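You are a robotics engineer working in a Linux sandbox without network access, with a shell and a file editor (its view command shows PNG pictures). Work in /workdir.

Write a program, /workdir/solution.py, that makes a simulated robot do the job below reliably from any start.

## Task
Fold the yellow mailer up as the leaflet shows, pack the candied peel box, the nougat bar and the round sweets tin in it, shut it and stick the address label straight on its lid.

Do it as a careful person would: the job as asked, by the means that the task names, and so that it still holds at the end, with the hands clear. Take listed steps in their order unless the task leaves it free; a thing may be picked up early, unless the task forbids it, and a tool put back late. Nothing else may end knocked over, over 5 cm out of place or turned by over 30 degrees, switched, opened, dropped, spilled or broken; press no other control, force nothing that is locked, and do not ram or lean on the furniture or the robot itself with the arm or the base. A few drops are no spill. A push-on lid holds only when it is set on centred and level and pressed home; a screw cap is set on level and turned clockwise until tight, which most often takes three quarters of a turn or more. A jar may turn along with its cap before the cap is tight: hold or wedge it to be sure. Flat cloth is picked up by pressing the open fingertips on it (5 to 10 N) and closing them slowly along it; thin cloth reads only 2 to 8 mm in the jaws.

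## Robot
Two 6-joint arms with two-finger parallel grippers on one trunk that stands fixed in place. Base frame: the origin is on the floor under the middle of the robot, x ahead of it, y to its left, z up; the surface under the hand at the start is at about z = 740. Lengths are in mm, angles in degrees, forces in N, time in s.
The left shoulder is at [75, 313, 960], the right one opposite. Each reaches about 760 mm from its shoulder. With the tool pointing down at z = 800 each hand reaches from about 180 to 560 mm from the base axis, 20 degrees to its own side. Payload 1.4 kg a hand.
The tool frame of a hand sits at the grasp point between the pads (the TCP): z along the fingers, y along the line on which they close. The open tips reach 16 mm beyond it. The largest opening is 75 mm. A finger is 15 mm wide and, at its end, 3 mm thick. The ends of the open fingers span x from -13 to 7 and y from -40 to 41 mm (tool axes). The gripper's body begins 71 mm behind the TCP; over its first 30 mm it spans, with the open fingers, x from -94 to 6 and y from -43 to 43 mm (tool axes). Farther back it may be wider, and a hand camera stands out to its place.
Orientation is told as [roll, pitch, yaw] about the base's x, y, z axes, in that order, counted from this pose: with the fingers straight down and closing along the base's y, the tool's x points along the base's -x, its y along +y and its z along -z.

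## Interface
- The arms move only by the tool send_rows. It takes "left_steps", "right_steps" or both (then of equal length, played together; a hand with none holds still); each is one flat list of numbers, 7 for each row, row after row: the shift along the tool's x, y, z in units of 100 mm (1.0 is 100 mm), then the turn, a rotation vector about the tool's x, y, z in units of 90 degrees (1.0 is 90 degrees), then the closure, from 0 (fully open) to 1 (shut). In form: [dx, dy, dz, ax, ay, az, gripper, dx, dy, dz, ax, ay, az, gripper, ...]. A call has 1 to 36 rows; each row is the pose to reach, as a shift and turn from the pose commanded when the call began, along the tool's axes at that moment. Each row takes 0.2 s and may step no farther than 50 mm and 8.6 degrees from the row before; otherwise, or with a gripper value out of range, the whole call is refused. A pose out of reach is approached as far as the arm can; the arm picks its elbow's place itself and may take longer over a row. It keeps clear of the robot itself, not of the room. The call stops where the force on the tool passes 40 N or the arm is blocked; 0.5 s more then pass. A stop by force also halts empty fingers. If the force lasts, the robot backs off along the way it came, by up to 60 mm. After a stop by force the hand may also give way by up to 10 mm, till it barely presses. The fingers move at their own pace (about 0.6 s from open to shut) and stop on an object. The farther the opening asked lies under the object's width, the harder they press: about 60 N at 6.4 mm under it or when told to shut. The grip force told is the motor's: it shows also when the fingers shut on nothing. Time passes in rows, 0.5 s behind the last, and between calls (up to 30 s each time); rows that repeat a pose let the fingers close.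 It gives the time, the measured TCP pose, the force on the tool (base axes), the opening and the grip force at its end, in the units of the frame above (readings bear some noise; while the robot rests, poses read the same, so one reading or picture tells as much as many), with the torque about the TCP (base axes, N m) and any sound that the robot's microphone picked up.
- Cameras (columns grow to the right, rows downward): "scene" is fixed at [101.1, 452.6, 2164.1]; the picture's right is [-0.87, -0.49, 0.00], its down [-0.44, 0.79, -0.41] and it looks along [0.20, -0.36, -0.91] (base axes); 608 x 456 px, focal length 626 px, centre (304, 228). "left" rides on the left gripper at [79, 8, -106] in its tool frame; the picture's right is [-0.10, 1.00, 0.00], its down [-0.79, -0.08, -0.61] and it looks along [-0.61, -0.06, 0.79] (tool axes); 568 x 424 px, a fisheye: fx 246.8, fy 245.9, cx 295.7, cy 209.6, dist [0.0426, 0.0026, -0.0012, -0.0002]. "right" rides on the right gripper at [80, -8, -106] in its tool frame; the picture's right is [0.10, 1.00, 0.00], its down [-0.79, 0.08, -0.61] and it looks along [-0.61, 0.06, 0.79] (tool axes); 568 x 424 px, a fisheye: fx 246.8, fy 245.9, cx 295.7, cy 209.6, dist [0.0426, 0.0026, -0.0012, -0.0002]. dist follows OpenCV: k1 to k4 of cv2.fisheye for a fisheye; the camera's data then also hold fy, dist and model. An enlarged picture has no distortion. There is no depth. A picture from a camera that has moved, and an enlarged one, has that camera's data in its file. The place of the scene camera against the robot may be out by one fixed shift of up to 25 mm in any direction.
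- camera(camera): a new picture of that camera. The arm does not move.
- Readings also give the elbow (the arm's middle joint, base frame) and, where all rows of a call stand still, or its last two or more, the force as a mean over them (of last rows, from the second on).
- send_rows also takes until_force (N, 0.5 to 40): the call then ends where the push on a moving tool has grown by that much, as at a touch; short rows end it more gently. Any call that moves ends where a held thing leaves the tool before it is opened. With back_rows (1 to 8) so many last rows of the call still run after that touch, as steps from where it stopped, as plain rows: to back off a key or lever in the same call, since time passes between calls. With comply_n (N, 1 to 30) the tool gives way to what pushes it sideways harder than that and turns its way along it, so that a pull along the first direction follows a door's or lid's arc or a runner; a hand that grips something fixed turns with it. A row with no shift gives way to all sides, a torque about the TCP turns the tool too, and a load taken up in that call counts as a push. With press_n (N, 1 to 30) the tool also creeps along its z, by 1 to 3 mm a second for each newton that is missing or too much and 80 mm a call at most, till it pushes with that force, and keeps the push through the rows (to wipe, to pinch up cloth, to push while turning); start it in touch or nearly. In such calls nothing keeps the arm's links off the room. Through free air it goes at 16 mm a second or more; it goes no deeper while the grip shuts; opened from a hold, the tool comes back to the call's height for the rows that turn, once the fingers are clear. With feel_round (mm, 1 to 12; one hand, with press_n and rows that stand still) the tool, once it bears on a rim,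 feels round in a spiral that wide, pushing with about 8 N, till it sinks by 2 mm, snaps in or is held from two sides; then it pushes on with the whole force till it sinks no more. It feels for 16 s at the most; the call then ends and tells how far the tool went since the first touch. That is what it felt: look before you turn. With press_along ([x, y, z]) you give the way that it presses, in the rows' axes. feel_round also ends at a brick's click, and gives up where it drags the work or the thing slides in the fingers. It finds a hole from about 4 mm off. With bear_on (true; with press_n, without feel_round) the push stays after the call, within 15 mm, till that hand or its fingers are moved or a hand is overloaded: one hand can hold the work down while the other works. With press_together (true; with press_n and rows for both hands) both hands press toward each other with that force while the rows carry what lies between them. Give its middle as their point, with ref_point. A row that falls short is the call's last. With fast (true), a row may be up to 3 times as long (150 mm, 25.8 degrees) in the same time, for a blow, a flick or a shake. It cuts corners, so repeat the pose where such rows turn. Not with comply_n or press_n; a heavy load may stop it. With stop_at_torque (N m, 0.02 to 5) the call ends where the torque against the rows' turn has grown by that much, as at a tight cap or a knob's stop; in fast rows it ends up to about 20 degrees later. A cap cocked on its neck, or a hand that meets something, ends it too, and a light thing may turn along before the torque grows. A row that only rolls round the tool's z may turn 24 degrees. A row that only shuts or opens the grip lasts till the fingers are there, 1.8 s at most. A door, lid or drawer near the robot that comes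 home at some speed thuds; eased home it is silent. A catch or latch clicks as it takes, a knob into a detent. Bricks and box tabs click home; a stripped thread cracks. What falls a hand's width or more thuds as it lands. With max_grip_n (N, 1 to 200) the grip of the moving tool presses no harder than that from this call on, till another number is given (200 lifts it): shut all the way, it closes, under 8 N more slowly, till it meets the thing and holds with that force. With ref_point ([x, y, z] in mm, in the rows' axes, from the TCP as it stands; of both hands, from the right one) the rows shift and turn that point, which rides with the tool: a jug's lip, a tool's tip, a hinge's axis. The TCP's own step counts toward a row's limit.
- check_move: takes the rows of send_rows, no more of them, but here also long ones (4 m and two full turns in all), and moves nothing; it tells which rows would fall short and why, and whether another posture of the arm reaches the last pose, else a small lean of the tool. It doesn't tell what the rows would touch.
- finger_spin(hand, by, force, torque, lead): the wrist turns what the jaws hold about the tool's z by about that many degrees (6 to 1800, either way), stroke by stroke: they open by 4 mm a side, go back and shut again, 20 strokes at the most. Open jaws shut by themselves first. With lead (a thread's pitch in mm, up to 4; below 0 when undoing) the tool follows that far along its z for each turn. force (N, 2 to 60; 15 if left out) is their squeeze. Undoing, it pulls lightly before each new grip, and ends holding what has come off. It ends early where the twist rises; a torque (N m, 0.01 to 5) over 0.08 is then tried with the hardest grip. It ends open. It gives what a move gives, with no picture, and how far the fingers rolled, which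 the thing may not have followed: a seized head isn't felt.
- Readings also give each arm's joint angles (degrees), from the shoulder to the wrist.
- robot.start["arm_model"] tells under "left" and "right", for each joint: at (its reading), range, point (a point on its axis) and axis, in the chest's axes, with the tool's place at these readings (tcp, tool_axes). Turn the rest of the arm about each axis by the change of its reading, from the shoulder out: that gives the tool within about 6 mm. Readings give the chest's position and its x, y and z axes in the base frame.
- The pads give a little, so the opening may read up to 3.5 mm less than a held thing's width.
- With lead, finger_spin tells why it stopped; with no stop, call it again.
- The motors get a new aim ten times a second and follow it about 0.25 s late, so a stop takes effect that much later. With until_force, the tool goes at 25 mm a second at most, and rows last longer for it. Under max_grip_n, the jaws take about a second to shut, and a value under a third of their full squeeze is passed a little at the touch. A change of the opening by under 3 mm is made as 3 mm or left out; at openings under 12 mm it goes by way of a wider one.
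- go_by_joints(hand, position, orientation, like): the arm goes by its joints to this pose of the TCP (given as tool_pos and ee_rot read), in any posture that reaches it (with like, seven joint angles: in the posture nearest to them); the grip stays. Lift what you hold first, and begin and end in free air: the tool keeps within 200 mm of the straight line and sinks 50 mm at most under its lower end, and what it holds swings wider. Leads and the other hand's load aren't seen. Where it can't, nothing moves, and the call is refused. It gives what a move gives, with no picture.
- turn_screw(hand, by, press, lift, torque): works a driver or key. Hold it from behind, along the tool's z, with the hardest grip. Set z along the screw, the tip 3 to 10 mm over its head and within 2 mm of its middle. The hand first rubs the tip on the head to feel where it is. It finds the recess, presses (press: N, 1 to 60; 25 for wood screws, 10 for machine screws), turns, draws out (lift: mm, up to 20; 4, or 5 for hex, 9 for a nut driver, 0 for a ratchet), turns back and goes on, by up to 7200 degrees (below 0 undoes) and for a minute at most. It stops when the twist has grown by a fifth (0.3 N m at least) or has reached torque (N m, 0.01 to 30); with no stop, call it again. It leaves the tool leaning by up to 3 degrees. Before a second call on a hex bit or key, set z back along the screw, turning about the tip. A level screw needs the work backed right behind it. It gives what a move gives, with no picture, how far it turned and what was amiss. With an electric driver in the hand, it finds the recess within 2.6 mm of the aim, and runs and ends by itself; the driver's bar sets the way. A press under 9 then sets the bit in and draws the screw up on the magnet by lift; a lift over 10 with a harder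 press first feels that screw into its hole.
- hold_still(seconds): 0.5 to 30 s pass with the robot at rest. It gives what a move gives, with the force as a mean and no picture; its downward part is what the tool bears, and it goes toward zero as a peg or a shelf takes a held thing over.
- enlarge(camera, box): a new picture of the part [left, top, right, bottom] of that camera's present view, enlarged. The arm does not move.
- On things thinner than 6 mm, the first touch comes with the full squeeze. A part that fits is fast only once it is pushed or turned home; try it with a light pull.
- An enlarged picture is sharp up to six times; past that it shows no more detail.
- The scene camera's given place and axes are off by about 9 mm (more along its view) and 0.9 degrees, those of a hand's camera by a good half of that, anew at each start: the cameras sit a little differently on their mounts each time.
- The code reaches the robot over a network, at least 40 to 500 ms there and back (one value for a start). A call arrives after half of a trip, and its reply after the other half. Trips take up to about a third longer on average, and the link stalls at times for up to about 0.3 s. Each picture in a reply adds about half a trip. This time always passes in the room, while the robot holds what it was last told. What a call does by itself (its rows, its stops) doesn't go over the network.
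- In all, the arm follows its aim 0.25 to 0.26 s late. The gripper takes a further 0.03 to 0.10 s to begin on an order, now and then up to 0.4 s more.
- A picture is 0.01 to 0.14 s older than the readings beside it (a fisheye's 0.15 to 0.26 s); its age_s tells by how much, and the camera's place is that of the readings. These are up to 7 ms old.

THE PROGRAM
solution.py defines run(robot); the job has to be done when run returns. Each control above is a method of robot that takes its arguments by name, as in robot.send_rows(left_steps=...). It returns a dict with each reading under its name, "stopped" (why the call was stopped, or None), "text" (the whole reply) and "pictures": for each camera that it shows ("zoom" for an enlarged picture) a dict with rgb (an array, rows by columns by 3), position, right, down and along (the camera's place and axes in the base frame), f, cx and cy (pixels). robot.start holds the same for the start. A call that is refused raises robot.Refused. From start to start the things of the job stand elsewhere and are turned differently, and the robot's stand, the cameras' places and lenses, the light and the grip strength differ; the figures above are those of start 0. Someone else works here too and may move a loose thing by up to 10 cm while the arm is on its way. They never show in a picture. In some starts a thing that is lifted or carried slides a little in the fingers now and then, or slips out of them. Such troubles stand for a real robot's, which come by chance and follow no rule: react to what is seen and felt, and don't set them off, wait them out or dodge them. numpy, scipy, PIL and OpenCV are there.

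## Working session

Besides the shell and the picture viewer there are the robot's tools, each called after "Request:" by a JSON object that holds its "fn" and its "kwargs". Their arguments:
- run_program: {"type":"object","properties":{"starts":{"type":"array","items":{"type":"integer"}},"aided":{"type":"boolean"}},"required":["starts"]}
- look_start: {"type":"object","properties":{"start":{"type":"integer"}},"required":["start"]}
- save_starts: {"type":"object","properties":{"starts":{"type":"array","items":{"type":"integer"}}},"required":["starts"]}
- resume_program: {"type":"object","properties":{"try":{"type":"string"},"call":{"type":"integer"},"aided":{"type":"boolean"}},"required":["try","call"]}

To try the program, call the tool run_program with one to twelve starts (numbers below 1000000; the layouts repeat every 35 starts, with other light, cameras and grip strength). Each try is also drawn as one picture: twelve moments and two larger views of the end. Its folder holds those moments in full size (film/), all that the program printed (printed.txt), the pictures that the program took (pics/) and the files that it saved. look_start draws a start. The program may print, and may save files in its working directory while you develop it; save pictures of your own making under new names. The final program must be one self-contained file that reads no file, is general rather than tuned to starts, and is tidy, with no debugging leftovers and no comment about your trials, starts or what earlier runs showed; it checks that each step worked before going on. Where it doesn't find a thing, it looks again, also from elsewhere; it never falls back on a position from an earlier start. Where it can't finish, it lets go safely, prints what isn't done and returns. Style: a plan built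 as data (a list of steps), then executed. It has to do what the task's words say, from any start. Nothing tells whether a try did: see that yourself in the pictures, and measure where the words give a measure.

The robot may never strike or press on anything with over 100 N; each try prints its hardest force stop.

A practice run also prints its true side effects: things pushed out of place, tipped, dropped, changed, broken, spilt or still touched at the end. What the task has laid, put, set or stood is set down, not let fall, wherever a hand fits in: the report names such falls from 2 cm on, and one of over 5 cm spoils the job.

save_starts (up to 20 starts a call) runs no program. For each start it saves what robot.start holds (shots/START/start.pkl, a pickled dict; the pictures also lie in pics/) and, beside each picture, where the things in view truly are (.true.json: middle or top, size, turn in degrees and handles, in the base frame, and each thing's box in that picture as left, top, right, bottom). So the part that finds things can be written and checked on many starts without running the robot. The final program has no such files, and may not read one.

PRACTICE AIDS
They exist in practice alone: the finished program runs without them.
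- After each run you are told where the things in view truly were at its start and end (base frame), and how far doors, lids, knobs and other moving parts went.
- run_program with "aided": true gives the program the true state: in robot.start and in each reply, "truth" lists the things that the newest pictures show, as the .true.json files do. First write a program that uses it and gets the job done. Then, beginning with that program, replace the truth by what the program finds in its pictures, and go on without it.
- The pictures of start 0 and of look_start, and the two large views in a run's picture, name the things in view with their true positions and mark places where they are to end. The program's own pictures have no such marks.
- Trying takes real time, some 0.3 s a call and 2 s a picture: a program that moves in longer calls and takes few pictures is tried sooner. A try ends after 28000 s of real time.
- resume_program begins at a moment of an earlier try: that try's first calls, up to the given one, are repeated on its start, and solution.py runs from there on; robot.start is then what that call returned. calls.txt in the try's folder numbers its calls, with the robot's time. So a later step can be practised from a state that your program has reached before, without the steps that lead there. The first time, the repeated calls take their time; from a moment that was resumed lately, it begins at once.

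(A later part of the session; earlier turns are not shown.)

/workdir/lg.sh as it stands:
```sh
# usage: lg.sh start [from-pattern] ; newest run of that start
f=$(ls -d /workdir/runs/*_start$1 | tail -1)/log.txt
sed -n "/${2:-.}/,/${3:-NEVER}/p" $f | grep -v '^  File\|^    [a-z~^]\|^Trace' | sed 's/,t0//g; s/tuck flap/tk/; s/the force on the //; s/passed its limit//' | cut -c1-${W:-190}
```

```bash
cd /workdir && for s in 1 4 3; do echo "##### $s"; W=170 sh lg.sh $s '== 8' 'ear off'; done
```

```text
##### 1
== 8 fold the front wall up call 193 t=481.2 box=410,-31,-83 lI=22 rI=22
204 bend 40 F [0. 2. 0.] l:(-106,-40,29) e(9,-1,0) L(-50,-13) w0.0 f4 | B=76 F=81 box=410,-31,-83 lI=22 lfe=55 
205 bend 40 F [-3.8 -1.9  3.1] l:(-110,-36,32) e(5,3,3) L(-50,-14) w0.0 f2 | B=76 F=81 box=410,-31,-83 lI=22 lfe=55 
206 bend 40 F [-5.3 -3.8  4. ] l:(-112,-35,32) e(3,4,3) L(-50,-14) w0.0 f3 | B=76 F=81 box=410,-31,-83 lI=22 lfe=52 
207 bend 40 F [-5.6 -4.5  3.9] l:(-113,-36,32) e(2,3,3) L(-50,-14) w0.0 f2 | B=76 F=81 box=410,-31,-83 lI=22 lfe=50 
208 bend 80 F [-5.6 -4.5  3.9] l:(-98,2,41) e(-1,28,10) L(-50,-28) w0.0 f1 | B=76 F=81 box=410,-31,-83 lI=22 lfe=33 
209 bend 80 F [-2.9 -5.3  4.1] l:(-94,-7,41) e(3,19,10) L(-50,-25) w0.0 f1 | B=76 F=81 box=410,-31,-83 lI=22 lfe=33 
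210 bend 80 F [-1.2 -6.3  4. ] l:(-95,-18,37) e(2,8,6) L(-50,-22) w0.0 f1 | B=76 F=81 box=410,-31,-83 lI=22 lfe=33 
211 bend 80 F [-0.6 -6.   3. ] l:(-97,-23,34) e(0,3,3) L(-49,-20) w0.0 f2 | B=76 F=78 box=410,-31,-83 lI=22 lfe=29 
212 bend 120 F [-0.6 -6.   3. ] l:(-73,-2,45) e(1,26,14) L(-50,-29) w0.0 f4 | B=76 F=77 box=410,-31,-83 lfe=29 
213 bend 120 F [ 1.1 -4.6  2.1] l:(-72,-14,37) e(2,14,6) L(-49,-25) w0.0 f2 | B=76 F=77 box=410,-31,-83 lfe=29 
214 bend 120 F [ 2.7 -4.5  2.3] l:(-70,-18,36) e(4,10,5) L(-49,-23) w0.0 f1 | B=76 F=76 box=410,-31,-83 lfe=28 
215 bend 120 F [ 4.4 -5.2  3. ] l:(-71,-23,34) e(3,5,3) L(-49,-21) w0.0 f1 | B=76 F=74 box=410,-31,-83 lfe=23 
216 bend 158 F [ 5.4 -5.8  3.3] l:(-57,-15,32) e(-2,25,8) L(-49,-28) w0.0 f1 | B=76 F=72 box=410,-31,-83 lfe=24 
217 bend 158 F [ 5.7 -3.4  3.2] l:(-56,-28,29) e(-1,12,5) L(-49,-24) w0.0 f1 | B=76 F=70 box=410,-31,-83 lfe=20 
218 bend 158 F [ 4.7 -2.1  2. ] l:(-54,-35,27) e(1,5,3) L(-48,-22) w0.0 f2 | B=76 F=67 box=410,-31,-83 lfe=16 
219 bend 158 F [ 4.2 -1.6  1.4] l:(-55,-38,24) e(-0,2,0) L(-48,-21) w0.0 f2 | B=76 F=66 box=410,-31,-83 lfe=13 
221 ear off l:(-163,10,89) e(12,10,4) L(-51,-9) w0.0 f1 | B=76 F=65 box=410,-31,-83 lI=22 
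##### 4
== 8 fold the front wall up call 168 t=382.6 F=80 box=408,152,-87 lI=21
179 bend 40 F [0. 2. 0.] l:(-94,-46,28) e(21,-15,6) L(-53,-9) w0.0 f3 | B=76 F=86 box=406,150,-85 lI=21 lfe=64 
180 bend 40 F [-5.9 -2.5  2.4] l:(-109,-30,23) e(6,1,1) L(-50,-13) w0.0 f2 | B=76 F=81 box=406,150,-85 lI=21 lfe=57 
181 bend 40 F [-7.3 -4.8  3.8] l:(-113,-28,22) e(2,3,-0) L(-50,-13) w0.0 f2 | B=76 F=81 box=406,150,-85 lI=21 lfe=51 
182 bend 80 F [-7.3 -4.8  3.8] l:(-96,14,33) e(1,32,12) L(-51,-26) w0.0 f3 | B=76 F=80 box=406,150,-85 lI=21 lfe=30 
183 bend 80 F [-3.  -9.   4.6] l:(-92,-11,29) e(5,7,8) L(-50,-21) w0.0 f1 | B=76 F=80 box=406,150,-85 lI=21 lfe=30 
184 bend 80 F [-2.2 -9.   3.7] l:(-93,-15,27) e(4,3,6) L(-49,-19) w0.0 f1 | B=76 F=80 box=406,150,-85 lI=21 lfe=30 
185 bend 80 F [-2.  -9.   2.6] l:(-93,-21,24) e(4,-3,3) L(-48,-18) w0.0 f2 | B=76 F=80 box=406,150,-85 lI=21 lfe=30 
186 bend 120 F [-2.  -9.   2.6] l:(-76,13,31) e(-2,33,10) L(-49,-28) w0.0 f3 | B=76 F=80 box=406,150,-85 lfe=30 
187 bend 120 F [ 3.7 -9.   4. ] l:(-72,-14,27) e(2,6,6) L(-49,-22) w0.0 f3 | B=76 F=80 box=406,150,-85 lfe=30 
188 bend 120 F [ 4.3 -9.   3. ] l:(-72,-19,24) e(2,1,3) L(-48,-20) w0.0 f2 | B=76 F=80 box=406,150,-85 lfe=30 
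189 bend 158 F [ 4.3 -9.   3. ] l:(-56,2,32) e(-1,36,14) L(-49,-29) w0.0 f2 | B=75 F=80 box=406,150,-85 lfe=30 
190 bend 158 F [ 9.  -5.5  4. ] l:(-54,-23,27) e(1,11,9) L(-48,-23) w0.0 f3 | B=75 F=77 box=406,150,-85 lfe=26 
191 bend 158 F [ 9.  -4.7  2.4] l:(-55,-28,23) e(-0,6,5) L(-47,-21) w0.0 f2 | B=75 F=75 box=406,150,-85 lfe=21 
192 bend 158 F [ 8.2 -4.3  0.8] l:(-54,-33,20) e(1,1,2) L(-47,-20) w0.0 f2 | B=75 F=72 box=406,150,-85 lfe=18 
194 ear off l:(-155,-3,83) e(20,-3,-2) L(-53,-4) w0.0 f3 | B=75 F=70 box=406,150,-85 lI=21 lfe=22 
##### 3
== 8 fold the front wall up call 144 t=330.8 box=415,-20,-90 lI=22 rI=22
   miss 151 {'left': array([ -3., -22., -18.])}
FAILED 9 Traceback (most recent call last):
       ~~~~^^^^^^^^^^^^
ctl.Trouble: a hand met something in its way
```

```bash
cd /workdir && for s in 2 9; do echo "##### $s"; W=170 sh lg.sh $s '== 8' '== 9'; done; grep -n "def ear_pose" -A 32 dev_ctx10_backup/fold.py
```

```text
##### 2
== 8 fold the front wall up call 154 t=355.1 box=387,-70,-95 lI=19 rI=23
162 bend 40 F [0. 2. 0.] l:(-114,-39,29) e(1,2,-0) L(-49,-13) w0.0 f5 | B=76 F=88 box=387,-70,-95 lI=19 lfe=39 
163 bend 80 F [0. 2. 0.] l:(-96,-33,30) e(1,-5,-3) L(-49,-17) w0.0 f3 | B=76 F=88 box=387,-70,-95 lI=19 lfe=67 
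164 bend 120 F [0. 2. 0.] l:(-73,-29,33) e(1,1,1) L(-49,-20) w0.0 f4 | B=76 F=72 box=387,-70,-95 lfe=117 
165 bend 158 F [0. 2. 0.] l:(-54,-47,26) e(1,-6,2) L(-49,-19) w0.0 f3 | B=76 F=66 box=387,-70,-95 lfe=165 
167 ear off l:(-174,13,86) e(1,13,1) L(-49,-10) w0.0 f2 | B=76 F=67 box=387,-70,-95 lI=19 
171 bend 40 F [ 0. -2.  0.] l:(-114,32,22) e(1,-10,-8) L(-50,-2) w0.0 f4 | B=76 F=67 box=387,-70,-95 lI=19 lbe=51 lfe=94 
172 bend 40 F [-0.2 -0.7  1.5] l:(-114,38,28) e(1,-4,-2) L(-50,-3) w0.0 f2 | B=76 F=67 box=387,-70,-95 lI=19 lbe=49 lfe=94 
173 bend 80 F [-0.2 -0.7  1.5] l:(-96,28,35) e(1,-2,1) L(-49,-22) w0.0 f4 | B=79 F=67 box=387,-70,-95 lbe=80 lfe=94 
174 bend 120 F [-0.2 -0.7  1.5] l:(-72,31,36) e(2,-0,2) L(-46,-34) w0.0 f3 | B=70 F=67 box=387,-70,-95 lbe=116 lfe=94 
175 bend 158 F [-0.2 -0.7  1.5] l:(-51,45,34) e(4,3,9) L(-43,-40) w0.0 f4 | B=55 F=67 box=387,-70,-95 lbe=145 lfe=94 
176 bend 158 F [-0.8 -1.8 -0.3] l:(-52,45,31) e(3,3,6) L(-43,-40) w0.0 f3 | B=55 F=67 box=387,-70,-95 lbe=147 lfe=94 
177 bend 158 F [-0.9 -2.2 -1.2] l:(-52,45,30) e(3,3,5) L(-42,-40) w0.0 f3 | B=55 F=67 box=387,-70,-95 lbe=148 lfe=94 
179 ear off l:(-173,5,79) e(2,5,-6) L(-49,-8) w0.0 f0 | B=58 F=67 box=387,-70,-95 lI=19 lbe=86 
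181 SEE 0.87 x=403 y=-63 yaw=-94 F=69 B=58 lfe=137 lbe=69 | B=58 F=67 box=387,-70,-95 lI=19 lbe=86 lfe=94 rI=23
183 B upright l:(-66,67,93) e(0,10,-7) L(-50,2) w0.0 f4 | B=88 F=67 box=387,-70,-95 lW=11 lbe=86 lfe=94 lid=-4.1 
184 off l:(-206,-22,96) e(-1,-2,-4) L(-50,6) w0.0 f2 | B=79 F=67 box=386,-70,-95 lI=19 
187 F upright l:(-52,-57,57) e(3,-1,2) L(-29,-14) w0.0 f4 | B=79 F=92 box=386,-70,-95 lbe=86 lfe=94 
188 off l:(-216,-60,98) e(-1,-0,-2) L(-28,-14) w0.0 f2 | B=79 F=83 box=386,-70,-95 lI=19 
189 SEE 0.82 x=403 y=-63 yaw=-93 F=79 B=78 | B=79 F=83 box=386,-70,-95 lI=19
== 9 fold the left ears in call 189 t=424.9 B=79 F=83 box=386,-70,-95 lI=19
##### 9
== 8 fold the front wall up call 169 t=434.4 box=409,50,-90 lI=22 rI=16
178 bend 40 F [0. 2. 0.] l:(-111,-36,30) e(4,3,2) L(-50,-13) w0.0 f3 | B=77 F=87 box=409,50,-90 lI=22 lfe=50 
179 bend 80 F [0. 2. 0.] l:(-92,-28,31) e(5,-2,0) L(-50,-18) w0.0 f5 | B=77 F=87 box=409,50,-90 lI=22 lfe=81 
180 bend 120 F [0. 2. 0.] l:(-65,-35,30) e(9,-8,-0) L(-50,-19) w0.0 f2 | B=77 F=69 box=409,50,-90 lfe=134 
181 bend 120 F [ 2.3 -1.8  2. ] l:(-70,-28,32) e(4,-1,2) L(-50,-20) w0.0 f2 | B=77 F=69 box=409,50,-90 lfe=123 
182 bend 158 F [ 2.3 -1.8  2. ] l:(-54,-28,27) e(1,12,4) L(-49,-23) w0.0 f2 | B=77 F=69 box=409,50,-90 lfe=138 
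183 bend 158 F [ 3.4 -0.9  2.2] l:(-55,-32,26) e(-0,8,3) L(-49,-22) w0.0 f2 | B=77 F=69 box=409,50,-90 lfe=143 
184 bend 158 F [ 3.8 -0.3  2.2] l:(-55,-36,24) e(-0,4,1) L(-49,-22) w0.0 f2 | B=77 F=69 box=409,50,-90 lfe=149 
186 ear off l:(-170,10,84) e(5,10,-1) L(-49,-9) w0.0 f3 | B=77 F=69 box=409,50,-90 lI=22 
190 bend 40 F [ 0. -2.  0.] l:(-116,34,27) e(-1,-8,-3) L(-50,-3) w0.0 f6 | B=83 F=69 box=409,50,-90 lI=22 lbe=46 lfe=87 
191 bend 40 F [ 1.2 -1.6 -0.1] l:(-115,38,28) e(-0,-4,-2) L(-50,-4) w0.0 f2 | B=83 F=69 box=409,50,-90 lI=22 lbe=42 lfe=87 
192 bend 80 F [ 1.2 -1.6 -0.1] l:(-97,33,38) e(0,4,5) L(-49,-24) w0.0 f4 | B=81 F=69 box=409,50,-90 lbe=74 lfe=87 
193 bend 120 F [ 1.2 -1.6 -0.1] l:(-76,37,37) e(-2,7,4) L(-45,-36) w0.0 f3 | B=67 F=69 box=409,50,-90 lbe=114 lfe=87 
194 bend 120 F [ 0.5 -2.1 -0.7] l:(-75,34,35) e(-1,4,2) L(-45,-36) w0.0 f2 | B=67 F=69 box=409,50,-90 lbe=114 lfe=87 
195 bend 158 F [ 0.5 -2.1 -0.7] l:(-59,48,29) e(-4,6,4) L(-41,-40) w0.0 f5 | B=52 F=69 box=409,50,-90 lbe=147 lfe=87 
196 bend 158 F [-0.8 -2.9 -2. ] l:(-57,47,28) e(-2,5,3) L(-41,-40) w0.0 f4 | B=52 F=69 box=409,50,-90 lbe=148 lfe=87 
197 bend 158 F [-1.6 -3.3 -2.7] l:(-54,45,27) e(1,3,2) L(-42,-39) w0.0 f3 | B=52 F=69 box=409,50,-90 lbe=150 lfe=87 
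199 ear off l:(-175,7,85) e(0,7,-0) L(-49,-9) w0.0 f3 | B=59 F=69 box=409,50,-90 lI=22 lbe=88 
201 SEE 0.83 x=402 y=60 yaw=-89 F=71 B=59 lfe=97 lbe=91 | B=59 F=69 box=409,50,-90 lbe=88 lfe=87 rI=16
203 B upright l:(-65,68,106) e(1,11,6) L(-51,1) w0.0 f2 | B=88 F=69 box=409,50,-90 lW=10 lbe=88 lid=-2.9 tk=-3.7 
204 off l:(-203,-21,102) e(2,-1,2) L(-51,5) w0.0 f3 | B=81 F=69 box=409,50,-90 lI=22 
208 F upright l:(-53,-58,54) e(2,-2,-1) L(-28,-13) w0.0 f4 | B=81 F=92 box=409,50,-90 lbe=88 lfe=87 
209 off l:(-215,-62,97) e(-0,-2,-3) L(-27,-14) w0.0 f2 | B=81 F=83 box=409,50,-90 lI=22 
210 SEE 0.58 x=403 y=61 yaw=-89 F=86 B=79 | B=81 F=83 box=409,50,-90 lI=22
== 9 fold the left ears in call 210 t=522.0 B=81 F=83 box=409,50,-90 lI=22
215:def ear_pose(side, end, wall, angle, off=0.):
216-    """The shut fingertips on the outer face of an ear that stands at this angle to its wall."""
217-    (c, s), (a, b) = polar(wall, 1), polar(angle, 1)
218-    up, inward, out = np.array([0, end * c, s]), np.array([0, -end * s, c]), np.array([side, 0, 0])
219-    height, radius = np.interp(angle, [100, 150], [26, 18]), np.interp(angle, [0, 50, 110, 150], [36, 31, 31, 35])
220-    tip = [side * 84.9, end * 54, 1.4] + height * up + radius * (a * out + b * inward) + (6.5 + off) * (b * out - a * inward)
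221-    turn = np.interp(angle, [0, 30, 60, 90, 120, 150], [0, 0, -12, -25, -35, -42] if end > 0 else [-5, -9, -14, -18, -18, -18])
222-    return aim(tip, side, 50, turn)
223-
224-
225-def fold_ear(rig, side, end, top=158):
226-    """Sweep an ear round with the shut fingers, far enough for it to stay square to its wall."""
227-    arm = rig.arm[HAND[side]]
228-    arm.point = TIP
229-    wall = rig.mailer.state['B' if end > 0 else 'F']
230-    at = lambda angle, off=0.: ear_pose(side, end, wall + np.interp(angle, [0, 60, 130], [3, 3, -7]), angle, off)
231-    push = lambda angle: 1.5 * np.array([-side * np.sin(np.radians(angle)), -end * np.cos(np.radians(angle)), 0])
232-    fly(rig, side, rigid(p=[side * 35, 0, 22]) @ at(0, 14), 0, 60, 4)
233-    rig.reach(90, 2.5, **{arm.hand: rig.box @ at(0, 14)})
234-    for angles in ((0, 20, 40), (60, 80), (100, 120), (140, top)):
235-        go(rig, side, [Way(at(a), push(a)) for a in angles], 70, 1); note(rig, f'ear {angles[-1]}', [arm.hand])
236-    rig.wait(2); note(rig, 'ear top', [arm.hand])
237-    go(rig, side, [at(a) for a in (140, 120, 100, 80)] + [aim([side * 125, end * 5, 50], side, 50, -15), aim([side * 175, 0, 85], side, 50, -5)], 110); note(rig, 'ear off', [arm.hand])
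238-
239-
240-def set_upright(rig, side, force=1):
241-    """Push the back and front walls upright again, after their ears have drawn them outward."""
242-    arm, state = rig.arm[HAND[side]], rig.mailer.state
243-    arm.point = TIP
244-    back = lambda u, v: aim([side * u, v, 100], side, 50, np.interp(v, [62, 130], [4, -16]))
245-    front = lambda v: hand_pose([side * 55, v, 55], [side, 0, 0], side * 28, -14)
246-    far = 86 + 100 / np.tan(np.radians(state['B']))
247-    go(rig, side, [back(205, 40), back(190, far), back(160, far)], 140)
```

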